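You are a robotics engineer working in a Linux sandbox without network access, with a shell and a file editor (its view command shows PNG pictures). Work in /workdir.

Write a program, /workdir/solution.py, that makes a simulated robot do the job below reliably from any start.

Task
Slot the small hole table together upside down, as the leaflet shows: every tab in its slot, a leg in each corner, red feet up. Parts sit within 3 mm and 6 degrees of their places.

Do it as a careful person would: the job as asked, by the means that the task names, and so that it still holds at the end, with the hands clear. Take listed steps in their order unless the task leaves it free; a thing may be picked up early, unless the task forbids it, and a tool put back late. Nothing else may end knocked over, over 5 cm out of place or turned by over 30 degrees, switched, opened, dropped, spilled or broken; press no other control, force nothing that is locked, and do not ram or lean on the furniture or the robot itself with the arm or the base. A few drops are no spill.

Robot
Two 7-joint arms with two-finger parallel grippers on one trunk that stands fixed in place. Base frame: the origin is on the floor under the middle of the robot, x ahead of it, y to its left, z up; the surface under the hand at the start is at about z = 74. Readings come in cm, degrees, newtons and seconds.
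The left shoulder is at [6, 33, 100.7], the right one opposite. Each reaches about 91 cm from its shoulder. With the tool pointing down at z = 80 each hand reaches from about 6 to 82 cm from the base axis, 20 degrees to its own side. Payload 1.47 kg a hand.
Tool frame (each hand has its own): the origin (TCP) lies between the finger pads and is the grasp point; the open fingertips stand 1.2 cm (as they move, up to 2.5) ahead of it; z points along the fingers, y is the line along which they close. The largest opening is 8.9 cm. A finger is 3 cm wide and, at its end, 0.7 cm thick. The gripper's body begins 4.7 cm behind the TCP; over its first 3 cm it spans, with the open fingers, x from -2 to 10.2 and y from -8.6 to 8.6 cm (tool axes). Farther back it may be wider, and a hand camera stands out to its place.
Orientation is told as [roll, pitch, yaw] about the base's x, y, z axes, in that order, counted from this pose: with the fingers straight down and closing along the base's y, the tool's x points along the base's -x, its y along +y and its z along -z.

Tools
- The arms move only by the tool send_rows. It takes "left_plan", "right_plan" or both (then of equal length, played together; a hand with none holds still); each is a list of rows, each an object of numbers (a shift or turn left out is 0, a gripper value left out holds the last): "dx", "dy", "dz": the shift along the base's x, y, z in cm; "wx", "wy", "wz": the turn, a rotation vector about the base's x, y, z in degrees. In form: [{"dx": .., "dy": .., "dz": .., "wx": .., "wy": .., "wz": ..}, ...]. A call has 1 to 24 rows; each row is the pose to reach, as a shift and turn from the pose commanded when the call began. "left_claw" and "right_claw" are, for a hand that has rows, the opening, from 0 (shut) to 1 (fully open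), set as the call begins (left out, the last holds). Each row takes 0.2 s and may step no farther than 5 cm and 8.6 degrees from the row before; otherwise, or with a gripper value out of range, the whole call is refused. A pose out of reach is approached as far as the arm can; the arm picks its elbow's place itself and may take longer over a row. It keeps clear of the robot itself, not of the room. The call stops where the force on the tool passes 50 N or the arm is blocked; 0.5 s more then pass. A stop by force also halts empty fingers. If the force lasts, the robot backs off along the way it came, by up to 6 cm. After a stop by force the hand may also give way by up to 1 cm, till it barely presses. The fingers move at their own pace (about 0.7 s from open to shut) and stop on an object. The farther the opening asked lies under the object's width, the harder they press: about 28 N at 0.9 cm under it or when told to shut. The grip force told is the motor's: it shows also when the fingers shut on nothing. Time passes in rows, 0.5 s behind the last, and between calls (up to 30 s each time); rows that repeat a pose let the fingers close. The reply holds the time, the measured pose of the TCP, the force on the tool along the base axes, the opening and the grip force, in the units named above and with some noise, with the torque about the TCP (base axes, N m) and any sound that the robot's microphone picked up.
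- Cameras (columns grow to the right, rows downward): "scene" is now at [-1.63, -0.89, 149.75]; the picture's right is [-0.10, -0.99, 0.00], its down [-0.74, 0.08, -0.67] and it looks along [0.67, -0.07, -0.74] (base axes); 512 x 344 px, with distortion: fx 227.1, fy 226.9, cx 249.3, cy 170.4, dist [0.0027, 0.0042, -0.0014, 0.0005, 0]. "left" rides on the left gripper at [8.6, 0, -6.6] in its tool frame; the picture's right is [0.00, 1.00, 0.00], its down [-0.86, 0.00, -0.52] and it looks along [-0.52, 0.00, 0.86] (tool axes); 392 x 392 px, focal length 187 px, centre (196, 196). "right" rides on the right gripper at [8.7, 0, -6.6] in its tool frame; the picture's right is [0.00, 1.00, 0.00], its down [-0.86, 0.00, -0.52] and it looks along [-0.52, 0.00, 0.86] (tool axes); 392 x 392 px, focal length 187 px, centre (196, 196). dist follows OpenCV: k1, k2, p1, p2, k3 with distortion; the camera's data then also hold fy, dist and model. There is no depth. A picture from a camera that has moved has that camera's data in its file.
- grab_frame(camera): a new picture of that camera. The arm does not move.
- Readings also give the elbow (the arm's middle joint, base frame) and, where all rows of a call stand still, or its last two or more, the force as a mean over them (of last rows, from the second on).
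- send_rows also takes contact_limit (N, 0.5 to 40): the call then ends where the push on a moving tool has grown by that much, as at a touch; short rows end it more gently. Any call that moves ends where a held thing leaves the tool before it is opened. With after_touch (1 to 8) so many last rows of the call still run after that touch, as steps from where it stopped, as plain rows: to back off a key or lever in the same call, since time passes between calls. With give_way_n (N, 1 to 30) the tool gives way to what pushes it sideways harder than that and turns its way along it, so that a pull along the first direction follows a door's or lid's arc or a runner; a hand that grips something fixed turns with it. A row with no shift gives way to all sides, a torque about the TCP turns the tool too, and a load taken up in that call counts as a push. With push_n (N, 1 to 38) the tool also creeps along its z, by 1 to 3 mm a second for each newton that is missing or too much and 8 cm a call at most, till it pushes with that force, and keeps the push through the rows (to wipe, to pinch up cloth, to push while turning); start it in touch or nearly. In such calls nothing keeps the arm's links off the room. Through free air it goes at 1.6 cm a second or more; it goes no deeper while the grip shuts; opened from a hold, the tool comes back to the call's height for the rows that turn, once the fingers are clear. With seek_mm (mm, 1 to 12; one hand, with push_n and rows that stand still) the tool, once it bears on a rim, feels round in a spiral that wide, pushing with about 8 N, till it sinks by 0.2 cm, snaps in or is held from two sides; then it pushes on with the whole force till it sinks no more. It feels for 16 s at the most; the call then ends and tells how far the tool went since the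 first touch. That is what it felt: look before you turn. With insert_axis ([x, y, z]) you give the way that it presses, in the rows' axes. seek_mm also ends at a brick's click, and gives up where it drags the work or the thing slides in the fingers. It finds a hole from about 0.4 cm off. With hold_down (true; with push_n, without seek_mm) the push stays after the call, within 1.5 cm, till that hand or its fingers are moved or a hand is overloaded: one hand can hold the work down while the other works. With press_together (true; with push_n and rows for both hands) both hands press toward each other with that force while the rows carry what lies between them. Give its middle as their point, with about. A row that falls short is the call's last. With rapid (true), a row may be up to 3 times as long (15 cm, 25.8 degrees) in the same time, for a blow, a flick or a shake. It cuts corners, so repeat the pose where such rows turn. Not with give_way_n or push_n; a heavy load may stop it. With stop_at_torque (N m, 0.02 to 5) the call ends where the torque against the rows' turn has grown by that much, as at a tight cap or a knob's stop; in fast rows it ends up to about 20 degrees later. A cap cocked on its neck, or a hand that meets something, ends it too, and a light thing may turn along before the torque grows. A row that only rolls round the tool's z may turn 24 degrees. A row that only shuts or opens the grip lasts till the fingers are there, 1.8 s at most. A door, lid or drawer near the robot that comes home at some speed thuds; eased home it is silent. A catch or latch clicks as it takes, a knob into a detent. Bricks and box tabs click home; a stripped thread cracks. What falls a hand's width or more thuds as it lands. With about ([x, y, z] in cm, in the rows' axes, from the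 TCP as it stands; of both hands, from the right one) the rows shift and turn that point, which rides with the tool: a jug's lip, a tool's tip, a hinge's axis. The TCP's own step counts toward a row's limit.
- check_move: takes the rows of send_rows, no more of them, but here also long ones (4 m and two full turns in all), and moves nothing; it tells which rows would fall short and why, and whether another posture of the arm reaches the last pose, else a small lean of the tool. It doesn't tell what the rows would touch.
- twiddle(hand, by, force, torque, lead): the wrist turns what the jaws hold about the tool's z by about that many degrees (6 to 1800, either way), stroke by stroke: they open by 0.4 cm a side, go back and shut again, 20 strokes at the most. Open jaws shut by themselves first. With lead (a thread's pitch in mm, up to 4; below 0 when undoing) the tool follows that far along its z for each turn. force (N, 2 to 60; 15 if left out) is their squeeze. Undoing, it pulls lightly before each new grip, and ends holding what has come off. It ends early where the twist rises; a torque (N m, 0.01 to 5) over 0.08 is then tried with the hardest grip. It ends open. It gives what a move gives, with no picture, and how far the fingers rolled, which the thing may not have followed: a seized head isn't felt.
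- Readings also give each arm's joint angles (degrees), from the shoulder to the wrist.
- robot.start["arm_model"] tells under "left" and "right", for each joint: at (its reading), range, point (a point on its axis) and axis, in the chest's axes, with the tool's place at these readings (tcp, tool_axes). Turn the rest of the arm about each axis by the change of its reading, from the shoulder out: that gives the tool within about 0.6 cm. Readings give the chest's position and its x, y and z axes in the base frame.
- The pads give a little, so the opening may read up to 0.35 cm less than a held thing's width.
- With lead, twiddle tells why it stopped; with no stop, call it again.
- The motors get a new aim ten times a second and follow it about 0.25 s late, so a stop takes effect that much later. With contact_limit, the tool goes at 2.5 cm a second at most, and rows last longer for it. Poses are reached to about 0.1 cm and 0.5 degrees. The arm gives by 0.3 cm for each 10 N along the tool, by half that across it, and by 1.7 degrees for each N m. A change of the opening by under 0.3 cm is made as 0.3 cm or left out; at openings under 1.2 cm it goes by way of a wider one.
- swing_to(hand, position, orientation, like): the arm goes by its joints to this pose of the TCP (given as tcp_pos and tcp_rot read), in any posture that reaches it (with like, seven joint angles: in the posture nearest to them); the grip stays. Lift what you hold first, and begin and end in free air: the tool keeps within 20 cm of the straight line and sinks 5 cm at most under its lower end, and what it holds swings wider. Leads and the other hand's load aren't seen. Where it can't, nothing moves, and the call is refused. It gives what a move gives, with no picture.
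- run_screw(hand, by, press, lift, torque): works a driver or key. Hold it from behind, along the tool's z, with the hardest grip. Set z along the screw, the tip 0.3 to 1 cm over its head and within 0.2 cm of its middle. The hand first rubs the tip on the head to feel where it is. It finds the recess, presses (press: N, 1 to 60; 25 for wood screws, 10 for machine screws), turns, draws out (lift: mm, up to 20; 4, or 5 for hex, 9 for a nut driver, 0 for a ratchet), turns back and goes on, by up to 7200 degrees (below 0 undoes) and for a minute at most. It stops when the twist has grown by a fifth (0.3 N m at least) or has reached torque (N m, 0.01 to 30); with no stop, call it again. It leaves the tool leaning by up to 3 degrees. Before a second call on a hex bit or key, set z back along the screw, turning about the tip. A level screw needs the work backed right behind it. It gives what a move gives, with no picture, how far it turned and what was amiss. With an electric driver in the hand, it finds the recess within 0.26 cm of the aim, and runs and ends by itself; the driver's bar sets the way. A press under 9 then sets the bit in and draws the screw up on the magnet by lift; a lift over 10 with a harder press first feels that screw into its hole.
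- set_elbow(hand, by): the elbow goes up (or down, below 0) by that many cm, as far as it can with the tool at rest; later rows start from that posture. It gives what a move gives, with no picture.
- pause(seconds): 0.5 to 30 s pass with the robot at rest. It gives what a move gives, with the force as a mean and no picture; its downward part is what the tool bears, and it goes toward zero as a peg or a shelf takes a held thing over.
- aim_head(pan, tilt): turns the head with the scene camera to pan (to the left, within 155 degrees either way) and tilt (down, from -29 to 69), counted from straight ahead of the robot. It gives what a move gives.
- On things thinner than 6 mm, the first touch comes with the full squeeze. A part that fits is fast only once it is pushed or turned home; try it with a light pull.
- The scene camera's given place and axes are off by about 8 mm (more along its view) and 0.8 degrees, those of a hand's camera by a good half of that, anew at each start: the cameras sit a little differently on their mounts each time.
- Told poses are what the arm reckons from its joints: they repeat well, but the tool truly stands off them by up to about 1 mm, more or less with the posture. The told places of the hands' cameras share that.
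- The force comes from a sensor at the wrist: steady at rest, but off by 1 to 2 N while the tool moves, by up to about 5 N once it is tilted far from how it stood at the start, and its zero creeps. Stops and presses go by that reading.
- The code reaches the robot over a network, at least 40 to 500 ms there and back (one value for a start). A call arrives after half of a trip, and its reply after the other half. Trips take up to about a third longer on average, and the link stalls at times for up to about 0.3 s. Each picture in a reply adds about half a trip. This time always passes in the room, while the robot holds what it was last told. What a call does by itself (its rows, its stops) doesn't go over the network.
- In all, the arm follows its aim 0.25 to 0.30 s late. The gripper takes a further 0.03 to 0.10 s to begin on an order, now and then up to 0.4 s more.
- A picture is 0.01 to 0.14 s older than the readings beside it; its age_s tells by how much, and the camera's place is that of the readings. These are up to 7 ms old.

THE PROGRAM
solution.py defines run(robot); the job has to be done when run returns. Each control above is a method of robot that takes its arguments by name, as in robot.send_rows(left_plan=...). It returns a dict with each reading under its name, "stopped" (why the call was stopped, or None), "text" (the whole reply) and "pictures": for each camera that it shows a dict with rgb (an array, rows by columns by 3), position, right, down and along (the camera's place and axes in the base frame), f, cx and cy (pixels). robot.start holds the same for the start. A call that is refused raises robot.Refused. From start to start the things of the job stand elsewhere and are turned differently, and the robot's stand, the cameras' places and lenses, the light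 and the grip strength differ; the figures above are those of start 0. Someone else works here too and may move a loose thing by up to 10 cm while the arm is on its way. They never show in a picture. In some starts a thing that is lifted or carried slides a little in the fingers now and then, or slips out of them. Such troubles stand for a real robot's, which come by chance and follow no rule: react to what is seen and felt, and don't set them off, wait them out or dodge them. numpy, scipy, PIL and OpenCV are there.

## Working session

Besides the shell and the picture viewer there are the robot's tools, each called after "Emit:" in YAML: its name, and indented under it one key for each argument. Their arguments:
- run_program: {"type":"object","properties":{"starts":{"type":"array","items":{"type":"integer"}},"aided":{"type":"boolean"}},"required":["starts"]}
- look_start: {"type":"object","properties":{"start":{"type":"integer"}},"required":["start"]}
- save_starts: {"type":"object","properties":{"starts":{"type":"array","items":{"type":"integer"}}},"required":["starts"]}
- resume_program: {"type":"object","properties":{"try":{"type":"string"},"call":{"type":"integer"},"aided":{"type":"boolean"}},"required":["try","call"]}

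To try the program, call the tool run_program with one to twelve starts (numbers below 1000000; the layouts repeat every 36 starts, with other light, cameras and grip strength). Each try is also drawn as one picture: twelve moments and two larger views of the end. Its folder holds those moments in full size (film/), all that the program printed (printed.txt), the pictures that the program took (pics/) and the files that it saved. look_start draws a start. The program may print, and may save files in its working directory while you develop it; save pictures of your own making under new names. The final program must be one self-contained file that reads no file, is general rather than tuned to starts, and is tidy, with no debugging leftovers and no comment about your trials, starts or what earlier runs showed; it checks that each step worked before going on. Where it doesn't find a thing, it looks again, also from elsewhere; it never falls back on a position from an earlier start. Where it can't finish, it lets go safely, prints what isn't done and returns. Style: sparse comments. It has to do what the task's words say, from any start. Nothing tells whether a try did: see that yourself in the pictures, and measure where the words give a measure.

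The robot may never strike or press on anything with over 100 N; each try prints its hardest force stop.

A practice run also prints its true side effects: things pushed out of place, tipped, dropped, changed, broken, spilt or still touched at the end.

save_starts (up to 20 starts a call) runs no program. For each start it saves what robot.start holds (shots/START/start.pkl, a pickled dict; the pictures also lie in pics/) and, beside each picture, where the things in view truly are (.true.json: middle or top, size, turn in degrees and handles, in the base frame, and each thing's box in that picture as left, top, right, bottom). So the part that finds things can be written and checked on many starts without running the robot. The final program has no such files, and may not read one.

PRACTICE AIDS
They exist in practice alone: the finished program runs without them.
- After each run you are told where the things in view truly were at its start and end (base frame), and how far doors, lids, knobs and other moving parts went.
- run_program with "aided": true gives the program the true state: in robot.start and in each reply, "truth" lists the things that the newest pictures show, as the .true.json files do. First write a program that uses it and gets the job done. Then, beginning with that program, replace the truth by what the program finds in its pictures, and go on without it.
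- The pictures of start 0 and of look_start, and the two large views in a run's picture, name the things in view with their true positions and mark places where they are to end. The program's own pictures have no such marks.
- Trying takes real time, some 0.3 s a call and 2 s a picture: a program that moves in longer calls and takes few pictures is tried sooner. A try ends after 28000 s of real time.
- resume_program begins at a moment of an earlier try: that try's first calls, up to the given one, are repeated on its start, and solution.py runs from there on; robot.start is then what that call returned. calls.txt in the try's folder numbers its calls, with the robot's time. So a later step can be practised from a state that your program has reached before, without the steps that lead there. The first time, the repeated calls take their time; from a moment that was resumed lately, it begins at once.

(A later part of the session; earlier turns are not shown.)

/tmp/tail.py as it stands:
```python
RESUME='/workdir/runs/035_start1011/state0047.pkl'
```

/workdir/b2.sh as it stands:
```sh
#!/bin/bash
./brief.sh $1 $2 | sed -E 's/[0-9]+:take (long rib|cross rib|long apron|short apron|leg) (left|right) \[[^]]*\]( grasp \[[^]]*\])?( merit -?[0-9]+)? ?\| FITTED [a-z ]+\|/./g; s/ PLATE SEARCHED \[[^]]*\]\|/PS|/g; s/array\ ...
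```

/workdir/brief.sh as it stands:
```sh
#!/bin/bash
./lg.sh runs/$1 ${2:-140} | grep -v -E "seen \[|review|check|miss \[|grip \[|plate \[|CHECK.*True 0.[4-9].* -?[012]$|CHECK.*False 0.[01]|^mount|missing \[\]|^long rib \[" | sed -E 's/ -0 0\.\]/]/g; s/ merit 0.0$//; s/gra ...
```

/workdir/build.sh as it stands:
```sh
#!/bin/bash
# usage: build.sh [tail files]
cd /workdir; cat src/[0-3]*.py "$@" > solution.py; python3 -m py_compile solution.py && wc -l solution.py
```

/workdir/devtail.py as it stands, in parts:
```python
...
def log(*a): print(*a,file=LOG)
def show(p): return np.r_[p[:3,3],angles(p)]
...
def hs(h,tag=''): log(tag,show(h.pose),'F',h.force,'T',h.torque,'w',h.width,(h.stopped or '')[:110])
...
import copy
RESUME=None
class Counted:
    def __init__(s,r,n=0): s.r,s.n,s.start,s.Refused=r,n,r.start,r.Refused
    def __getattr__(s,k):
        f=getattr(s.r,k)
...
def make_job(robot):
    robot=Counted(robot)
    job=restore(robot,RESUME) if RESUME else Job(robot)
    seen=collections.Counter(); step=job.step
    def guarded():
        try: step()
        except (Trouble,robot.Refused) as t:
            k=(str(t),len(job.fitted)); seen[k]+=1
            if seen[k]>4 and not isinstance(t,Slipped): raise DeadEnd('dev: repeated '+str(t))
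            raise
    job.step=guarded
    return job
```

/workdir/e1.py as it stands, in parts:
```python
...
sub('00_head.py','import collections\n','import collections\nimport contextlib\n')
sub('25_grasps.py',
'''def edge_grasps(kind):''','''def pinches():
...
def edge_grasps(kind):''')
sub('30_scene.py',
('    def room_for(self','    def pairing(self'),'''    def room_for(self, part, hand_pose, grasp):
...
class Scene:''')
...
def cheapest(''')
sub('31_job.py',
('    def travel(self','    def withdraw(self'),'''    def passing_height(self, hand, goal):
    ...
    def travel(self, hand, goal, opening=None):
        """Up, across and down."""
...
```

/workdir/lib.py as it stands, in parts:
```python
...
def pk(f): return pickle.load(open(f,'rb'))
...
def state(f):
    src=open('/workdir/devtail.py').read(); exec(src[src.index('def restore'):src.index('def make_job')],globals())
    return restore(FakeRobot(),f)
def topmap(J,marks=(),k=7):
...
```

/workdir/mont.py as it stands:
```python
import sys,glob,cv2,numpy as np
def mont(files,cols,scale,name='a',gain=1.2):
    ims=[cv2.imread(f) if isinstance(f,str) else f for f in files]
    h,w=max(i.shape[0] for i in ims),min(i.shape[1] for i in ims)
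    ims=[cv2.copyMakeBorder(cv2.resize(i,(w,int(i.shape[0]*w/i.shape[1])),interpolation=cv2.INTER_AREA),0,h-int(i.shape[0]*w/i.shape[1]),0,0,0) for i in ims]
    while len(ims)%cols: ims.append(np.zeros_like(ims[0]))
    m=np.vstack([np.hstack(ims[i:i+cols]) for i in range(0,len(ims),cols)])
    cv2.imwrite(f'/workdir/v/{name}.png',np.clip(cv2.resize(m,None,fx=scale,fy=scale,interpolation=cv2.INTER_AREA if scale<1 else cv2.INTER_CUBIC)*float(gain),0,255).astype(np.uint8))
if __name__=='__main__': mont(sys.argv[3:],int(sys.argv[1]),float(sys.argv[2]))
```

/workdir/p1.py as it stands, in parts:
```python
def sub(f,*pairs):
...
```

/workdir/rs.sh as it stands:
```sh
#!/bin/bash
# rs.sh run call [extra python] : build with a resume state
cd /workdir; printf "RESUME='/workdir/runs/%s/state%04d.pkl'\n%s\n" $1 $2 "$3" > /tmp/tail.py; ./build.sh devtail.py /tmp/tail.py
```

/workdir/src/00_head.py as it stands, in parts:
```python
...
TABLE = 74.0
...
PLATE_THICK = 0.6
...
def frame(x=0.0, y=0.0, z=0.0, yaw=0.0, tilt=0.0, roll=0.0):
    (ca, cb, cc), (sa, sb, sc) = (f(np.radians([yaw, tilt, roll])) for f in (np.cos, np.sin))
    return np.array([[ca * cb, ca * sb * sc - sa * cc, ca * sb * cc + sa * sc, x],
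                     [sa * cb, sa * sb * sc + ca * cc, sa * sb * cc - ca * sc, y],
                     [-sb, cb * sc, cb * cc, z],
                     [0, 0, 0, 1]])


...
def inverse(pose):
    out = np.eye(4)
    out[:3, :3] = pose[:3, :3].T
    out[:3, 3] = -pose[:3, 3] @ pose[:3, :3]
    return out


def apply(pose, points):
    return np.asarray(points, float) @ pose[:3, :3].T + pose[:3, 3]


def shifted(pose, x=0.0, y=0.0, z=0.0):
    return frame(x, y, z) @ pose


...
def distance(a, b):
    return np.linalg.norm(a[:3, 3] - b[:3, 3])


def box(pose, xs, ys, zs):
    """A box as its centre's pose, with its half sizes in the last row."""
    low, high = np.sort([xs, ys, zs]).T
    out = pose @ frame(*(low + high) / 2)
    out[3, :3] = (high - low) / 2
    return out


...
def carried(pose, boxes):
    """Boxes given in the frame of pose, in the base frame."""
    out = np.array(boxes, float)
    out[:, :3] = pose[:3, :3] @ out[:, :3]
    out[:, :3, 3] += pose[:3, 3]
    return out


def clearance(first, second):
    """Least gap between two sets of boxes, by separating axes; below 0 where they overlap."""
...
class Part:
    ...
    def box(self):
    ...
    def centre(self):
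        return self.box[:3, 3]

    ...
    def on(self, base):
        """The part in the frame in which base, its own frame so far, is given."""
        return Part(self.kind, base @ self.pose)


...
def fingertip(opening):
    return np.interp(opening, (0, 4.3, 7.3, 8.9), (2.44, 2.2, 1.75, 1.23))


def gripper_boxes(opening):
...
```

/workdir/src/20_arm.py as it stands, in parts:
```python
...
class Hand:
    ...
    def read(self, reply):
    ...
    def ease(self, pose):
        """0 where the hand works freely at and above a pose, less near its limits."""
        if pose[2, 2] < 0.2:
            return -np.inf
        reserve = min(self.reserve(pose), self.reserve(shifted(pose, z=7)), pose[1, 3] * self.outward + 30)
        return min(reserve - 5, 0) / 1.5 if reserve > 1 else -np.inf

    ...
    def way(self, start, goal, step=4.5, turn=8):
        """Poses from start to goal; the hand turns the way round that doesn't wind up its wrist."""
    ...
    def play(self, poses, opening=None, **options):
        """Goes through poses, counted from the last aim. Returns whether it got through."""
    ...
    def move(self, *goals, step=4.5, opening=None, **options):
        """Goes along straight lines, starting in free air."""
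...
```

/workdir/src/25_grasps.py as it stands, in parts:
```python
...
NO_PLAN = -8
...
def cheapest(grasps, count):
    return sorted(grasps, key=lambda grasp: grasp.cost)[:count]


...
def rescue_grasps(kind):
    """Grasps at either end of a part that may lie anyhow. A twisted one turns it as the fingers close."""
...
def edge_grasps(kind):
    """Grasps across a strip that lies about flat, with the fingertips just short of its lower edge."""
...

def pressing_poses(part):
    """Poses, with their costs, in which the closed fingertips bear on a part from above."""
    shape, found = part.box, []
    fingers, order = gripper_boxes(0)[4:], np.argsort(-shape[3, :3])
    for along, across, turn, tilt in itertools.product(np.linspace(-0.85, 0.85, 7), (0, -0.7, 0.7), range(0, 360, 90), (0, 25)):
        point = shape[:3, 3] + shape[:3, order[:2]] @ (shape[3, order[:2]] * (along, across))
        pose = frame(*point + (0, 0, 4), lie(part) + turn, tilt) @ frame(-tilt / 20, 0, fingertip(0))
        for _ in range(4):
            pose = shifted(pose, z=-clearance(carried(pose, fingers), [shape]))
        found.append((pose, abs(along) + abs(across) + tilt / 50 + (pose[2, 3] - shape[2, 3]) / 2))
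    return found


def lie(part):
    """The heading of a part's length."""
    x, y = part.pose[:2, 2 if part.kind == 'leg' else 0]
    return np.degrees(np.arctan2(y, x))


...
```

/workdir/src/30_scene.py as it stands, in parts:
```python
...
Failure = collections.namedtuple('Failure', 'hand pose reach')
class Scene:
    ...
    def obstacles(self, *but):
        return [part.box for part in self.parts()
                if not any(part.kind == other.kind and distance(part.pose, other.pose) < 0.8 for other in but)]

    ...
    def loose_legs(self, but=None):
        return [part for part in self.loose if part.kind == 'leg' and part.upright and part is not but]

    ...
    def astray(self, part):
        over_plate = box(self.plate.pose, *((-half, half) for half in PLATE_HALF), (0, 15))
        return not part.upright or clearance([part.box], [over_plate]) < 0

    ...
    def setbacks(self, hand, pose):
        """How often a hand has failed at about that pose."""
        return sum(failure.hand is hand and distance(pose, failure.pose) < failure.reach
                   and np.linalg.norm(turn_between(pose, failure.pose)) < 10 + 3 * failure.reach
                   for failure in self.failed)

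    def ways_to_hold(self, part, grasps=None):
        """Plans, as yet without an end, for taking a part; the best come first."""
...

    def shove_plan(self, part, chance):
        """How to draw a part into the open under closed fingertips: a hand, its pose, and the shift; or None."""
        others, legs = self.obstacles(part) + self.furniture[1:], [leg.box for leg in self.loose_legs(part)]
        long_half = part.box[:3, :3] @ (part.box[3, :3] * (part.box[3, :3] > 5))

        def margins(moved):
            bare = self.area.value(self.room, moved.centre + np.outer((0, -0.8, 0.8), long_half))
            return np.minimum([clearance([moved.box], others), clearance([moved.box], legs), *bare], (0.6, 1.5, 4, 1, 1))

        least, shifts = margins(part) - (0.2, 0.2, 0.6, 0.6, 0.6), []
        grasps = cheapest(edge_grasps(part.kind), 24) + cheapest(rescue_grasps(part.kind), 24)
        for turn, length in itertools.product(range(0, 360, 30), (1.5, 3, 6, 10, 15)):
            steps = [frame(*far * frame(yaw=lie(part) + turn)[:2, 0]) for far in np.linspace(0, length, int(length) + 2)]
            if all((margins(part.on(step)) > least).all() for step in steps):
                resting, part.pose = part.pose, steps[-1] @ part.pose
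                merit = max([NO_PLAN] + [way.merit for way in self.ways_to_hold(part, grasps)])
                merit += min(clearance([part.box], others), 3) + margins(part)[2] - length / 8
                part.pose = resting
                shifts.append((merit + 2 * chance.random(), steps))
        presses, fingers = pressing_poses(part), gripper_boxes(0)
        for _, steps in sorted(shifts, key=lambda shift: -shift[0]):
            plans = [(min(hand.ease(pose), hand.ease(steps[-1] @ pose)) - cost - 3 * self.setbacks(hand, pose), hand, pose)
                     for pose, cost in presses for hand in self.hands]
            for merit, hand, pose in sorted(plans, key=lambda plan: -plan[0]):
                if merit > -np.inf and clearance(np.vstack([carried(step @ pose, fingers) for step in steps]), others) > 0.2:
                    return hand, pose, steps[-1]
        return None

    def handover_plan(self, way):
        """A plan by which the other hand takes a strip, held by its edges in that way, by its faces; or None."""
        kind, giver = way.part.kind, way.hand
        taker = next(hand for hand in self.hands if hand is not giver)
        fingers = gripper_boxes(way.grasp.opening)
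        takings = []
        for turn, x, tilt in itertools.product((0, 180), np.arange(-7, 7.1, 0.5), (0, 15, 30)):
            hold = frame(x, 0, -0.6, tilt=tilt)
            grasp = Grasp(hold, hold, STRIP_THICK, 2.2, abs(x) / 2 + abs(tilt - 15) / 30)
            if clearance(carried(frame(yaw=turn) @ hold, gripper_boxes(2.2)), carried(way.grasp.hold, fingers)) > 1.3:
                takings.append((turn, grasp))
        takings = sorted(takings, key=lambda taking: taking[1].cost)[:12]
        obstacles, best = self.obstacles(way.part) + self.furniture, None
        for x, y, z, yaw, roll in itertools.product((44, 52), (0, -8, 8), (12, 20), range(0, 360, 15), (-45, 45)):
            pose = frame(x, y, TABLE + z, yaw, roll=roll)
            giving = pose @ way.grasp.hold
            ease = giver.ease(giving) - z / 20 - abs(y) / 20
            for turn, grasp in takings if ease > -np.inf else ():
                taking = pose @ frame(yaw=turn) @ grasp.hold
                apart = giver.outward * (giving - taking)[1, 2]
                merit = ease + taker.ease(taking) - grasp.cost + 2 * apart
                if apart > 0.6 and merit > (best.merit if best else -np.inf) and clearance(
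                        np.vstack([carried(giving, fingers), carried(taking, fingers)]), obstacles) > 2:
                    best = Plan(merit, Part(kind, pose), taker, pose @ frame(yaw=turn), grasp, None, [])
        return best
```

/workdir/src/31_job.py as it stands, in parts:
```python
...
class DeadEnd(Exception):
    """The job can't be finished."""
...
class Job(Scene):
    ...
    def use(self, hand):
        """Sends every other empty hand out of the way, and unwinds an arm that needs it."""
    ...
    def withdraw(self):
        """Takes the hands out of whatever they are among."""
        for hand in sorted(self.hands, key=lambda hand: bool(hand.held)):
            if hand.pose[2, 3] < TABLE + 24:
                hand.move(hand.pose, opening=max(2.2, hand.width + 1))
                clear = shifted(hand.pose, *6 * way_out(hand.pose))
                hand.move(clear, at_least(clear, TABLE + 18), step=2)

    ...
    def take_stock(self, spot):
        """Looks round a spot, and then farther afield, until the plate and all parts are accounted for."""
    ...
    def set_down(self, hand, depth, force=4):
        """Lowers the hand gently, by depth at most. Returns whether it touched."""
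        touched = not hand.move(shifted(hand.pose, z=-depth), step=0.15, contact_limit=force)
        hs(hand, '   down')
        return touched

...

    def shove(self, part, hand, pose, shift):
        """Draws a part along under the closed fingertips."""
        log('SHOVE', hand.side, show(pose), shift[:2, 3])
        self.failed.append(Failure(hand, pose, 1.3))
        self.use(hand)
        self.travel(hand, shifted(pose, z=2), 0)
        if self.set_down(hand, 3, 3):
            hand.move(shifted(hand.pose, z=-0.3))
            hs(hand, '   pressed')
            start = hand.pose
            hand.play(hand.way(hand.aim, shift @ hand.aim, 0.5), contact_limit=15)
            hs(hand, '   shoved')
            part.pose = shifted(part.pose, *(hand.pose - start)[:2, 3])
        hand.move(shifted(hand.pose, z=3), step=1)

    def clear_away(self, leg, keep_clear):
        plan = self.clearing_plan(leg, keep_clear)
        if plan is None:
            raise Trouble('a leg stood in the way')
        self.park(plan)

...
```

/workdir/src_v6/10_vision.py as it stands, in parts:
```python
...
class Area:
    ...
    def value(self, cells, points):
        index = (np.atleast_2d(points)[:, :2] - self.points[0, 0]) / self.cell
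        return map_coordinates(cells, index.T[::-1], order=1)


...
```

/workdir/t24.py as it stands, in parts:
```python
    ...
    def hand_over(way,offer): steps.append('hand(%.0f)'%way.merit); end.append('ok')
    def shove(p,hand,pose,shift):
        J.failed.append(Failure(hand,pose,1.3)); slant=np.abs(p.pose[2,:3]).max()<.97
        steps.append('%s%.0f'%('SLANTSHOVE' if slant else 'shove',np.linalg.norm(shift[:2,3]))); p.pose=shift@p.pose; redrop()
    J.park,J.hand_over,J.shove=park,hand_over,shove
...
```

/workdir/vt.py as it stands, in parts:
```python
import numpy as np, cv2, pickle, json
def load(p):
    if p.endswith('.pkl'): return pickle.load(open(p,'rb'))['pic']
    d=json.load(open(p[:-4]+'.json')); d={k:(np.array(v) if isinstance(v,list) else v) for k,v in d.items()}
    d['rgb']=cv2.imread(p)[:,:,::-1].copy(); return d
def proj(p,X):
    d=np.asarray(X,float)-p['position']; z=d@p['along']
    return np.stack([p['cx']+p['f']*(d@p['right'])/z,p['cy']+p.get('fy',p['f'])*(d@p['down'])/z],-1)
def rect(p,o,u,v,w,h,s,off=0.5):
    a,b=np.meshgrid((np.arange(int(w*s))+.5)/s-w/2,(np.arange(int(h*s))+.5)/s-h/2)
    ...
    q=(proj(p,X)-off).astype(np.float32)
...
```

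```bash
cd /workdir; ./b2.sh 037_start1011 | cut -c1-1500 | head -2; sed -n 1,45p runs/037_start1011/log.txt | grep -v "^      \[" | cut -c1-170; awk '{print $2}' /tmp/t24_1.txt | sort | uniq -c; grep -E "STUCK|LONG|overlap|hove|HOVE" /tmp/t24_1.txt | cut -c1-200
```

```text
47:take long rib left [62 25 79 -179] |TROUBLE a long rib slipped out of the fingers| FOUND ('long rib', [62, 25, 79, -179, 0 , -0.])|...183:park at [69 -32 85 135]|take leg right [59 -29 85 135] |.........521:DONE|
== call 47
take long rib left [  62.03   25.77   79.42 -179.89   -0.      0.  ] grasp [ 0.   0.  -0.6  0.  25.   0. ] merit 0.0
   seen [-0.03 -0.03 -0.   -0.07 -0.    0.26] 0.76 116
   seen [-0.01  0.05  0.    0.08  0.   -0.  ] 0.99 73
   seen [-0.01 -0.01  0.   -0.01  0.   -0.  ] 0.91 50
   gripped -0.1 [ 62.13  25.73  78.81 179.9   24.8    0.1 ] F [-0.6  0.5  0.8] T [-0.01 -0.01 -0.04] w 0.39 
   gripped -0.1 [ 62.13  25.73  78.81 179.9   24.8    0.1 ] F [-0.6  0.5  0.8] T [-0.01 -0.01 -0.04] w 0.39 
TROUBLE a long rib slipped out of the fingers
   plate [61.92  1.95 74.63  2.08] 0.95 1275
   review long rib [ 0.06 -0.01  0.02  0.05 -0.    0.  ] 0.86 758
   review long apron [ 0.05  0.    0.02  0.06 -0.    0.  ] 0.82 771
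   review long apron [ 0.01  0.02  0.01  0.03 -0.    0.  ] 0.79 753
   FOUND ('long rib', array([  62.26,   25.81,   79.42, -179.96,    0.  ,   -0.  ]), 0.9, 0.87)
== call 73
take long rib left [  62.08   32.58   79.43 -179.89   -0.      0.  ] grasp [ 0.   0.  -0.6  0.  25.   0. ] merit 0.0
   seen [ 0.03 -0.   -0.   -0.03 -0.    0.2 ] 0.88 134
   seen [-0.01  0.01  0.   -0.01  0.   -0.  ] 0.93 69
   seen [-0.01 -0.    0.    0.05  0.    0.  ] 0.89 49
   gripped -0.3 [ 62.14  32.59  78.88 179.8   24.7    0.2 ] F [-0.3  0.7  1.4] T [-0.04  0.14  0.01] w 0.39 
   gripped -0.3 [ 62.14  32.59  78.88 179.8   24.7    0.2 ] F [-0.3  0.7  1.4] T [-0.04  0.14  0.01] w 0.39 
   grip [ 0.02  0.03 -0.01  0.2  -0.03  0.  ] 0.95 37
   plate [61.85  1.92 74.6   2.09] 0.89 307
   miss [-0.03  0.11  0.1  -0.06  0.18 -0.27]
   down [  61.84    5.85   79.07 -178.4    24.9    -0.3 ] F [ 0.4  0.5 -1.7] T [-0.08  0.05 -0.04] w 0.39 stopped in row 24 (left hand): the force on the tool changed by 
   SAG 0.01
   grip [-0.02 -0.    0.01 -0.04  0.03 -0.  ] 0.95 42
   plate [61.85  1.92 74.6   2.07] 0.91 300
   miss [ 0.02  0.01 -0.01 -0.1   0.2   0.18]
   FITTED long rib
   plate [61.9   1.96 74.62  2.13] 0.94 451
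   CHECK long rib True 0.77 0
== call 107
take long rib left [  62.26   25.81   79.42 -179.96    0.     -0.  ] grasp [ 0.   0.  -0.6  0.  25.   0. ] merit 0.0
   seen [ 0.04  0.02 -0.    0.03 -0.    0.09] 0.85 128
   seen [-0.02  0.02 -0.    0.08 -0.    0.  ] 0.99 73
   seen [ 0.01 -0.03 -0.   -0.09 -0.    0.  ] 0.93 51
   gripped -0.2 [  62.18   25.72   78.71 -179.9    25.      0.2 ] F [-0.9  0.5  1.4] T [-0.01  0.21 -0.01] w 0.39 
   gripped -0.2 [  62.18   25.72   78.71 -179.9    25.      0.2 ] F [-0.9  0.5  1.4] T [-0.01  0.21 -0.01] w 0.39 
   grip [-0.    0.04 -0.    0.33 -0.    0.  ] 0.46 19
   plate [61.85  1.95 74.63  2.1 ] 0.87 361
      2 LONG
    258 ok
32 ok long apron [73.  1. 74. 80. -0. 90.] shove15 hand(-2) 1s
36 ok short apron [ 59.  -8.  76. 168.   0.  72.] SLANTSHOVE10 hand(-4) 1s
37 ok short apron [ 55. -13.  76. 165.  -3. -69.] SLANTSHOVE3 hand(-3) 2s
68 ok long rib [81. 12. 75. 92.  0. 90.] shove6 hand(-2) 1s
92 ok long apron [77. 11. 74. 98.  0. 90.] shove2 hand(-5) 1s
94 ok long apron [77. 10. 74. 96. -0. 90.] shove2 hand(-5) 1s
105 ok leg [ 48.  15.  76. 109. -90. 170.] shove1 shove3 shove10 lay(-2) stand(-1) 2s
117 ok leg [ 62.  -5.  77. 168.  27.  86.] SLANTSHOVE10 stand(-2) 1s
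119 ok leg [  69.  -20.   76. -174.    0.  -90.] shove2 stand(-0) 1s
121 ok leg [  67.   24.   77. -104.  -55.  -90.] SLANTSHOVE6 lay(-1) stand(-1) 2s
132 ok long rib [  53.   17.   75.  178.    0. -110.] SLANTSHOVE6 room:longapron(-2) hand(-1) 2s
134 ok long rib [ 51.   8.  75. 180.  -0. -90.] shove2 hand(0) 1s
171 LONG leg [ 54.  10.  77.  57. -90. 111.] shove3 shove2 shove2 shove2 shove2 shove2 shove2 shove2 3s
210 ok cross rib [ 66.  -6.  75. 180.  -0.  75.] SLANTSHOVE10 hand(-0) 1s
222 ok long apron [ 47.   6.  74.  94.   0. -90.] shove6 hand(0) 1s
236 ok short apron [  64.  -11.   74. -171.    0.  -96.] shove10 room:leg(0) hand(-0) 1s
237 ok short apron [ 63. -12.  74. 180.  -0. -96.] shove10 hand(-3) 1s
248 ok leg [82. 14. 76. 29. 90. 85.] shove2 lay(-1) stand(-1) 2s
257 LONG leg [ 80. -15.  76.  55. -90.  57.] shove3 shove2 shove2 shove2 shove2 shove2 shove2 shove3 3s
```

```bash
cd /workdir && python3 - <<'EOF'
s=open('devtail.py').read()
s=s.replace("RESUME=None\n","RESUME=None\nSTOP=99\ndef patch(job): pass\n")
s=s.replace("    seen=collections.Counter(); step=job.step\n    def guarded():\n","    patch(job)\n    seen=collections.Counter(); step=job.step\n    def guarded():\n        if len(job.fitted)>=STOP: raise DeadEnd('dev: stop')\n")
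open('devtail.py','w').write(s)
EOF
./rs.sh 035_start1011 73 "STOP=2
def patch(job):
    for p in job.loose:
        for s in job.slots:
            if p.kind==s.kind and p.upright and distance(p.pose,s.pose)<1.5: p.pose=s.pose.copy()
    job.doubt=job.loose[-1].centre"
```

```text
2172 solution.py
```

Emit:
resume_program:
  try: "035_start1011"
  call: 73

```text
start 1011: the program ran to its end; ended at 258 s after 90 calls; force stops 0; side effects: none; picture: runs/038_start1011/film.png
truly, at the start (base frame, cm): slotted hole plate middle [61.8, 2.0, 74.3], turned -178.0 degrees; long rib middle [62.0, 32.6, 76.9], turned 0.0 degrees; long apron middle [62.0, 29.2, 76.9], turned 0.0 degrees; long rib middle [62.0, 25.8, 76.9], turned 0.0 degrees; long apron middle [62.0, 22.4, 76.9], turned 0.0 degrees; cross rib middle [62.0, -13.4, 76.9], turned 0.0 degrees; short apron middle [62.0, -16.8, 76.9], turned 0.0 degrees; cross rib middle [62.0, -20.2, 76.9], turned 0.0 degrees; short apron middle [62.0, -23.6, 76.9], turned 0.0 degrees; square tube leg middle [59.9, -29.2, 79.5], turned 135.0 degrees; square tube leg middle [41.7, -29.6, 79.5], turned 104.0 degrees; square tube leg middle [47.3, -13.4, 79.5], turned 7.0 degrees; square tube leg middle [43.9, -22.8, 79.5], turned 7.0 degrees; pipe flange middle [60.4, -52.0, 74.9], turned -90.0 degrees; stop peg middle [68.6, -52.5, 77.5], turned -90.0 degrees; knurled nut middle [52.6, -53.0, 74.8], turned -90.0 degrees
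truly, at the end (base frame, cm): slotted hole plate middle [61.9, 2.0, 74.3], turned -178.0 degrees; long rib middle [61.7, 7.0, 76.6], turned 2.0 degrees; long apron middle [62.0, 29.2, 76.9], turned 0.0 degrees; long rib middle [62.1, -3.0, 76.6], turned 2.0 degrees; long apron middle [62.0, 22.4, 76.9], turned 0.0 degrees; cross rib middle [62.0, -13.4, 76.9], turned 0.0 degrees; short apron middle [62.0, -16.8, 76.9], turned 0.0 degrees; cross rib middle [62.0, -20.2, 76.9], turned 0.0 degrees; short apron middle [62.0, -23.6, 76.9], turned 0.0 degrees; square tube leg middle [59.9, -29.2, 79.5], turned 135.0 degrees; square tube leg middle [41.7, -29.6, 79.5], turned 104.0 degrees; square tube leg middle [47.3, -13.4, 79.5], turned 7.0 degrees; square tube leg middle [43.9, -22.8, 79.5], turned 7.0 degrees; blue hose middle [48.5, 54.5, 74.5]; knurled nut middle [52.6, -53.0, 74.8], turned -90.0 degrees; knurled nut middle [52.6, -60.0, 74.8], turned -90.0 degrees
Not done: 2 x cross rib, 2 x long apron, 2 x short apron, 4 x leg (dev: stop).
```

```bash
cd /workdir && sed -n 1,45p runs/038_start1011/log.txt | grep -v "^      \[" | cut -c1-170
```

```text
   plate [61.9   1.94 74.62  2.08] 0.96 1225
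   review long rib [ 0.04 -0.01  0.02  0.05 -0.    0.  ] 0.84 748
   review long apron [ 0.03 -0.    0.02  0.07 -0.    0.  ] 0.92 463
   review long apron [ 0.01  0.02  0.03  0.05 -0.    0.  ] 0.8 773
   review long rib [ 0.09 -0.14 -0.27  0.11  0.19  5.79] 0.29 140
   FOUND ('long rib', array([  62.12,   25.81,   79.44, -179.94,    0.  ,    0.  ]), 0.92, 0.87)
== call 85
take long rib left [  62.06   32.58   79.43 -179.89   -0.      0.  ] grasp [ 0.   0.  -0.6  0.  25.   0. ] merit 0.0
   UNWIND left [-143.4  -25.9   89.3   85.5 -154.   -94.5  147.9]
   seen [ 0.    0.03 -0.   -0.02 -0.    0.2 ] 0.85 129
   seen [-0.02 -0.03 -0.    0.08  0.   -0.  ] 0.96 71
   seen [-0.01 -0.01  0.   -0.11 -0.   -0.  ] 0.87 48
   gripped 0.2 [  62.1    32.58   78.79 -179.8    24.6     0.3 ] F [-0.5  0.2  0.5] T [-0.01  0.1  -0.02] w 0.39 
   gripped 0.2 [  62.1    32.58   78.79 -179.8    24.6     0.3 ] F [-0.5  0.2  0.5] T [-0.01  0.1  -0.02] w 0.39 
   grip [ 0.    0.03 -0.    0.18 -0.   -0.  ] 0.92 36
   plate [61.86  1.94 74.6   2.08] 0.89 308
   miss [-0.08 -0.02  0.08  0.08 -0.    0.27]
   down [  61.77    5.99   79.71 -177.9    24.5     0.3 ] F [ 0.   0.4 -1.8] T [-0.04  0.07 -0.03] w 0.39 stopped in row 19 (left hand): the force on the tool changed by 
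   down [  61.86    6.     79.52 -177.9    24.4     0.3 ] F [ 0.1  0.  -0.6] T [-0.08  0.15  0.01] w 0.39 stopped in row 7 (left hand): the force on the tool changed by a
   SAG 0.56
   grip [-0.   -0.01  0.   -0.04  0.   -0.  ] 0.89 40
   plate [61.95  1.96 74.6   1.98] 0.88 302
   miss [ 0.06 -0.03 -0.04  0.19  0.   -0.27]
   FITTED long rib
   plate [61.97  1.99 74.62  2.  ] 0.94 451
   CHECK long rib True 0.74 0
== call 124
take long rib left [  62.12   25.81   79.44 -179.94    0.      0.  ] grasp [ 0.   0.  -0.6  0.  25.   0. ] merit 0.0
   seen [ 0.04  0.02  0.   -0.02  0.    0.12] 0.78 116
   seen [-0.02 -0.03 -0.    0.02  0.   -0.  ] 0.99 73
   seen [-0.01  0.    0.   -0.03  0.   -0.  ] 0.93 51
   gripped -0.9 [ 62.09  25.76  78.75 179.9   24.8   -0.2 ] F [-0.6  1.   1.3] T [-0.01  0.27 -0.05] w 0.39 
   gripped -0.9 [ 62.09  25.76  78.75 179.9   24.8   -0.2 ] F [-0.6  1.   1.3] T [-0.01  0.27 -0.05] w 0.39 
   grip [-0.01  0.03  0.    0.27  0.01 -0.  ] 0.97 38
   plate [61.95  1.95 74.62  2.04] 0.85 351
   miss [-0.16 -0.05 -0.05  0.09  0.11  0.09]
   down [  62.21   -1.96   78.93 -178.1    24.9     0.1 ] F [ 0.   0.  -1.2] T [-0.04 -0.01 -0.02] w 0.39 stopped in row 24 (left hand): the force on the tool changed by 
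   SAG 0.02
```

```bash
cd /workdir && for r in runs/033* runs/035*; do awk -v r=$(basename $r) '/== call/{c=$3} /^RESCUE/{print r, c, $0}' $r/log.txt | head -3 | cut -c1-120; done; grep -h "gripped" runs/035_start1009/log.txt | head -0; grep -h -A3 "^take" runs/035_start1009/log.txt | head -0
```

```text
033_start62 468 RESCUE leg [  56.39  -32.5    76.06 -152.88    0.    -90.  ]
033_start62 516 RESCUE leg [  53.48  -23.71   76.11 -123.85  -90.   -101.33]
033_start77 110 RESCUE long rib [62.19  3.68 79.59 83.39  0.   -0.  ]
033_start84 226 RESCUE long apron [ 61.99  27.5   76.56   5.89   0.   -90.  ]
033_start84 330 RESCUE long apron [  63.59   18.56   75.79  151.88   -4.73 -102.54]
035_start1011 73 RESCUE long rib [ 62.33  29.26  78.87   0.12  -0.01 -55.13]
035_start1011 90 RESCUE long rib [ 62.3   29.31  78.78   0.16   0.02 -55.94]
035_start1011 106 RESCUE long apron [62.06 29.63 79.39  0.15 -0.01 17.42]
035_start1020 372 RESCUE leg [ 37.1  -39.11  76.03 109.69  -0.   -90.  ]
035_start1020 396 RESCUE leg [  41.14  -35.75   76.02 -113.07  -90.     68.32]
035_start1021 263 RESCUE long apron [ 62.31  26.62  76.54   0.68  -0.   -90.  ]
035_start1024 110 RESCUE long rib [66.62 35.05 80.21 -6.31 -6.5   0.59]
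035_start1024 132 RESCUE long rib [66.4  35.91 80.15  1.12 -6.49 -0.14]
035_start1025 267 RESCUE long rib [ 61.09   2.29  74.97 176.43   0.   -90.  ]
```

```bash
cd /workdir && cat > x_shove.py <<'EOF'

def run(robot):
    job = make_job(robot)
    job.doubt = job.loose[-1].centre
    def stock():
        job.withdraw(); job.take_stock(job.doubt)
        return next(p for p in job.loose if job.astray(p))
    part = stock()
    for turn, length, press in TESTS:
        u = frame(yaw=lie(part) + turn)[:2, 0]
        if u @ np.subtract(TOWARD, part.centre[:2]) < 0: u = -u
        shift = frame(*length * u)
        others = job.obstacles(part) + job.furniture[1:]
        plans = sorted([(min(h.ease(p), h.ease(shift @ p)) - c, i, h, p) for i, (p, c) in enumerate(pressing_poses(part)) for h in job.hands
                        if clearance(np.vstack([carried(s @ p, gripper_boxes(0)) for s in (frame(), shift)]), others) > .2], key=lambda t: -t[0])
        _, _, hand, pose = plans[0]
        before = part.centre.copy()
        job.use(hand)
        job.travel(hand, shifted(pose, z=2), 0)
        job.set_down(hand, 3, 3)
        hand.move(shifted(hand.pose, z=-press)); hs(hand, 'pressed')
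        for k in range(3):
            hand.play(hand.way(hand.aim, frame(*length / 3 * u) @ hand.aim, 0.5), contact_limit=25); hs(hand, 'shoved')
        hand.move(shifted(hand.pose, z=3), step=1)
        job.doubt = part.centre
        part = stock()
        log('RESULT asked', shift[:2, 3], 'press', press, 'moved', part.centre - before)
EOF
./rs.sh 035_start1025 267 "TOWARD=(61,9); TESTS=[(90,3,.3),(0,3,.3),(0,3,.6)]
$(cat x_shove.py)"
```

```text
2194 solution.py
```

Emit:
resume_program:
  try: "035_start1025"
  call: 267

```text
start 1025: the program ran to its end; ended at 703 s after 75 calls; force stops 0; side effects: none; picture: runs/039_start1025/film.png
truly, at the start (base frame, cm): slotted hole plate middle [67.8, 10.8, 74.3], turned -1.0 degrees; long rib middle [67.0, 37.6, 76.9], turned 0.0 degrees; long apron middle [67.0, 34.2, 76.9], turned 0.0 degrees; long rib middle [67.0, 30.8, 76.9], turned 0.0 degrees; long apron middle [67.0, 27.4, 76.9], turned 0.0 degrees; cross rib middle [67.0, -8.4, 76.9], turned 0.0 degrees; short apron middle [67.0, -11.8, 76.9], turned 0.0 degrees; cross rib middle [67.0, -15.2, 76.9], turned 0.0 degrees; short apron middle [67.0, -18.6, 76.9], turned 0.0 degrees; square tube leg middle [90.3, -21.5, 79.5], turned -76.0 degrees; square tube leg middle [64.0, -24.7, 79.5], turned -50.0 degrees; square tube leg middle [50.6, -16.6, 79.5], turned -81.0 degrees; square tube leg middle [50.4, -8.4, 79.5], turned -142.0 degrees; blue plug middle [64.7, 54.3, 74.8], turned -90.0 degrees; blue hose middle [53.5, 59.6, 74.5]
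truly, at the end (base frame, cm): slotted hole plate middle [61.7, 12.2, 74.3], turned -4.0 degrees; long rib middle [61.3, 5.2, 74.8], turned -2.0 degrees; long apron middle [67.0, 34.2, 76.9], turned 0.0 degrees; long rib middle [62.1, 17.2, 76.6], turned -4.0 degrees; long apron middle [67.0, 27.4, 76.9], turned 0.0 degrees; cross rib middle [63.6, -3.0, 76.5], turned 0.0 degrees; short apron middle [67.0, -11.8, 76.9], turned 0.0 degrees; cross rib middle [67.0, -15.2, 76.9], turned 0.0 degrees; short apron middle [67.0, -18.6, 76.9], turned 0.0 degrees; square tube leg middle [90.3, -21.5, 79.5], turned -76.0 degrees; square tube leg middle [64.0, -24.7, 79.5], turned -50.0 degrees; square tube leg middle [50.6, -16.6, 79.5], turned -81.0 degrees; square tube leg middle [50.4, -8.4, 79.5], turned -142.0 degrees; knurled nut middle [57.6, -48.0, 74.8], turned -90.0 degrees; knurled nut middle [57.6, -55.0, 74.8], turned -90.0 degrees
```

```bash
cd /workdir && grep -E "RESULT|pressed|shoved|down|FOUND" runs/039_start1025/log.txt | cut -c1-150; ./rs.sh 035_start1020 372 "TOWARD=(52,-36); TESTS=[(90,4,.3),(0,4,.3),(90,4,.6)]
$(cat x_shove.py)"
```

```text
   down [ 61.33   4.91  77.54 176.5   -0.3    0.1 ] F [-0.1  0.2  0.3] T [-0.04 -0.03  0.  ] w 0.0 stopped in row 15 (left hand): the force on the too
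pressed [ 61.37   4.9   77.53 176.5   -0.1    0.2 ] F [-2.6  0.9  5.2] T [ 0.   -0.06  0.  ] w 0.0 
shoved [ 61.44   5.65  77.52 176.4    0.     0.3 ] F [-0.4 -3.3  5.2] T [-0.06 -0.14 -0.05] w 0.0 
shoved [ 61.51   6.76  77.48 176.4    0.     0.4 ] F [-1.1 -2.6  4.9] T [-0.04 -0.11 -0.04] w 0.0 
shoved [ 61.47   7.83  77.26 176.5   -0.3    0.1 ] F [-0.8  0.1 -0.1] T [-0.02 -0.12  0.  ] w 0.0 
RESULT asked [0.17 3.  ] press 0.3 moved [0.1  0.23 0.01]
   down [ 61.31   5.22  77.44 177.6    0.     0.4 ] F [-0.4 -0.3  0.3] T [ 0.06 -0.04 -0.01] w 0.0 stopped in row 15 (left hand): the force on the too
pressed [ 61.33   5.2   77.44 177.6    0.     0.4 ] F [-2.1  0.9  5. ] T [ 0.08  0.01 -0.01] w 0.0 
shoved [ 60.5    5.29  77.46 177.6    0.2    0.5 ] F [2.7 0.4 4.3] T [-0.02  0.01 -0.02] w 0.0 
shoved [ 59.47   5.29  77.46 177.7    0.3    0.5 ] F [3.2 0.2 5. ] T [ 0.02  0.03 -0.02] w 0.0 
shoved [ 58.49   5.36  77.46 177.6    0.2    0.4 ] F [3.2 0.2 4.7] T [ 0.03 -0.01 -0.02] w 0.0 
RESULT asked [-3.    0.13] press 0.3 moved [-0.08  0.12  0.01]
   down [ 61.24   5.27  77.47 177.5    0.1   -0.2 ] F [ 0.  -0.5  0.6] T [ 0.06 -0.02  0.  ] w 0.0 stopped in row 16 (left hand): the force on the too
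pressed [ 61.28   5.24  77.45 177.5    0.1   -0.2 ] F [-3.5  2.1  9.9] T [ 0.1   0.2  -0.02] w 0.0 
shoved [ 60.69   5.3   77.47 177.6    0.7    0.  ] F [4.2 0.3 7.3] T [-0.01 -0.06  0.  ] w 0.0 
shoved [ 59.71   5.33  77.48 177.6    0.7   -0.1 ] F [4.3 0.7 7.7] T [-0.04 -0.06 -0.01] w 0.0 
shoved [ 58.64   5.38  77.48 177.6    0.7   -0.1 ] F [4.3 0.7 7.2] T [0. 0. 0.] w 0.0 
RESULT asked [-3.    0.13] press 0.6 moved [ 0.   -0.04  0.01]
2194 solution.py
```

```bash
cd /workdir && cat > e2.py <<'EOF'
from p1 import sub
sub('25_grasps.py',
('def pressing_poses','def lie('),'''def pushes(part):
    """Ways to push a lying part: the place of contact, with x along the push, and the part's motion at each half cm."""
    axes = frame(*part.centre[:2], 0, lie(part))
    length, breadth, _ = np.abs(axes[:3, :3].T @ part.box[:3, :3]) @ part.box[3, :3]
    for turn, share in [(0, 0), (180, 0), *itertools.product((90, 270), (0, 0.45, -0.45, 0.8, -0.8))]:
        course, travel = axes @ frame(yaw=turn), np.arange(0, 15.1, 0.5)
        if share:
            pivot = course @ frame(y=-length / share / 2)
            turns = -np.degrees(travel / (length * share + length / share / 2))
            motions = [pivot @ frame(yaw=yaw) @ inverse(pivot) for yaw in turns if abs(yaw) < 50]
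        else:
            motions = [frame(*far * course[:2, 0]) for far in travel]
        yield course @ frame(-(breadth if turn % 180 else length), share * length), motions


def pushing_poses(part, contact):
    """Poses, with their costs, in which the closed fingertips stand half a cm behind a part."""
    fingers, found = gripper_boxes(0)[4:], []
    for height, turn, tilt in itertools.product((0, PLATE_THICK, 2.4, 5.2), range(0, 360, 90), (0, 25)):
        pose = contact @ frame(-4, 0, TABLE + height + 0.15, turn, tilt) @ frame(-1.5 * (tilt > 0), 0, fingertip(0))
        for _ in range(4):
            pose = shifted(pose, *contact[:2, 0] * (clearance(carried(pose, fingers), [part.box]) - 0.5))
        if clearance(carried(shifted(pose, *contact[:2, 0] * 1.2, 0.15), fingers), [part.box]) < 0:
            found.append((pose, height / 4 + tilt / 50 + (turn % 180 == 0)))
    return found


''')
sub('30_scene.py',
('    def shove_plan(self','    def handover_plan'),'''    def shove_plan(self, part, chance):
        """How to push a part into the open: a hand, the poses of its closed fingers, and the part's motion; or None."""
        others, legs = self.obstacles(part) + self.furniture[1:], [leg.box for leg in self.loose_legs(part)]
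        long_half = part.box[:3, :3] @ (part.box[3, :3] * (part.box[3, :3] > 5))
        grasps = cheapest(edge_grasps(part.kind), 24) + cheapest(rescue_grasps(part.kind), 24)

        def margins(motion):
            moved = part.on(motion)
            bare = self.area.value(self.room, apply(motion, part.centre + np.outer((0, -0.8, 0.8), long_half)))
            return np.minimum([clearance([moved.box], others), clearance([moved.box], legs), *bare], (0.6, 1.5, 4, 1, 1))

        def gain(motion):
            resting, part.pose = part.pose, motion @ part.pose
            merit = max([NO_PLAN - 4] + [way.merit for way in self.ways_to_hold(part, grasps)])
            merit += min(clearance([part.box], others), 3)
            part.pose = resting
            return merit + margins(motion)[2] + 2 * chance.random()

        least, best = margins(frame()) - (0.3, 0.2, 0.6, 0.6, 0.6), (-np.inf, None)
        for contact, motions in pushes(part):
            motions = list(itertools.takewhile(lambda motion: (margins(motion) > least).all(), motions))
            gains = {count: gain(motions[count]) - count / 16 for count in (3, 6, 12, 20, 30) if count < len(motions)}
            for pose, cost in pushing_poses(part, contact) if gains else ():
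                poses = [pose] + [motion @ shifted(pose, *0.5 * contact[:2, 0]) for motion in motions]
                free = len(list(itertools.takewhile(
                    lambda pose: clearance(carried(pose, gripper_boxes(0)), others) > 0.1, poses)))
                for count, hand in itertools.product(gains, self.hands):
                    if count + 1 < free:
                        merit = gains[count] + min(hand.ease(pose), hand.ease(poses[count + 1])) - cost
                        merit -= 3 * self.setbacks(hand, pose)
                        if merit > best[0]:
                            best = merit, (hand, poses[:count + 2], motions[count])
        return best[1]

''')
sub('31_job.py',
('    def shove(self','    def clear_away'),'''    def shove(self, part, hand, poses, motion):
        """Pushes a part along with the closed fingertips, just above what it lies on."""
        log('SHOVE', hand.side, show(poses[0]), show(poses[-1]))
        self.failed.append(Failure(hand, poses[0], 1.3))
        self.use(hand)
        self.travel(hand, shifted(poses[0], z=1), 0)
        rise = (hand.pose - poses[0])[2, 3] + 0.1 if self.set_down(hand, 1.4, 3) else 0
        hand.move(shifted(poses[0], z=rise))
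        if hand.play([shifted(pose, z=rise) for pose in poses[1:] + poses[-1:]], contact_limit=10):
            part.pose = motion @ part.pose
        hs(hand, '   shoved')
        back = shifted(hand.pose, *(poses[0] - poses[1])[:2, 3])
        hand.move(back, shifted(back, z=4), step=1)

''')
EOF
python3 e2.py && sed -i 's/    def shove(p,hand,pose,shift):/    def shove(p,hand,poses,shift):\n        pose=poses[0]/; s/np.linalg.norm(shift\[:2,3\])))/len(poses)\/2-1))/' t24.py && python3 t24.py 1 32 36 37 68 92 94 105 117 119 121 132 134 171 210 222 236 237 248 257 2>&1 | cut -c1-200
```

```text
32 STUCK long apron [73.  1. 74. 80. -0. 90.] T:the fingers had no room at a long apron 0s
36 ok short apron [ 59.  -8.  76. 168.   0.  72.] SLANTSHOVE2 shove2 shove2 shove3 hand(-0) 3s
37 ok short apron [ 55. -13.  76. 165.  -3. -69.] SLANTSHOVE2 hand(-3) 2s
68 ok long rib [81. 12. 75. 92.  0. 90.] shove10 hand(-2) 2s
92 STUCK long apron [77. 11. 74. 98.  0. 90.] shove3 shove2 T:the fingers had no room at a long apron 2s
94 STUCK long apron [77. 10. 74. 96. -0. 90.] shove3 T:the fingers had no room at a long apron 1s
105 LONG leg [ 48.  15.  76. 109. -90. 170.] shove3 shove3 shove3 shove2 shove15 room:leg(0) lay(-1) stand(-2) 5s
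117 ok leg [ 62.  -5.  77. 168.  27.  86.] SLANTSHOVE6 lay(-1) stand(-0) 2s
119 ok leg [  69.  -20.   76. -174.    0.  -90.] shove2 stand(-0) 1s
121 ok leg [  67.   24.   77. -104.  -55.  -90.] SLANTSHOVE6 lay(-1) stand(-1) 2s
132 ok long rib [  53.   17.   75.  178.    0. -110.] SLANTSHOVE6 room:longapron(-2) hand(-1) 2s
134 ok long rib [ 51.   8.  75. 180.  -0. -90.] shove10 hand(0) 2s
171 STUCK leg [ 54.  10.  77.  57. -90. 111.] T:the fingers had no room at a leg 0s
210 ok cross rib [ 66.  -6.  75. 180.  -0.  75.] SLANTSHOVE10 hand(-0) 2s
222 ok long apron [ 47.   6.  74.  94.   0. -90.] shove15 hand(0) 1s
236 ok short apron [  64.  -11.   74. -171.    0.  -96.] shove10 room:leg(0) hand(-0) 1s
237 ok short apron [ 63. -12.  74. 180.  -0. -96.] shove10 hand(-3) 1s
248 ok leg [82. 14. 76. 29. 90. 85.] shove2 lay(-1) stand(-1) 3s
257 ok leg [ 80. -15.  76.  55. -90.  57.] shove6 stand(-2) 1s
```

```bash
cd /workdir && cat > t25.py <<'EOF'
from lib import *
from mont import mont
ims=[]
for a in sys.argv[1:]:
    n,i=a.split(':'); f,kind,p0,pose=pk(f'drops{n}.pkl')[int(i)]; J=state(f); J.loose=[p for p in J.loose if distance(p.pose,p0)>.1]; part=Part(kind,pose); J.loose.append(part)
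    im=topmap(J,[part.box],k=6); im=im[60:480,60:540].copy(); cv2.putText(im,a,(5,20),0,.7,(255,255,255)); ims.append(im[...,::-1]); print(a,f,show(pose),len(J.fitted))
mont(ims,3,1,gain=1)
EOF
python3 t25.py 1:32 1:92 1:94 1:105 1:171 1:36
```

```text
1:32 runs/030_start41/state0335.pkl [73.16  0.8  74.2  80.01 -0.   90.  ] 5
1:92 runs/025_start40/state0304.pkl [77.01 10.8  74.2  97.95  0.   90.  ] 5
1:94 runs/025_start40/state0304.pkl [76.94 10.13 74.2  96.36 -0.   90.  ] 5
1:105 runs/025_start40/state0431.pkl [ 47.64  14.59  76.   108.76 -90.   169.51] 8
1:171 runs/025_start83/state0392.pkl [ 54.25   9.75  76.6   56.99 -90.   110.85] 9
1:36 runs/030_start41/state0390.pkl [ 58.7   -7.84  75.7  168.06   0.    72.36] 6
```

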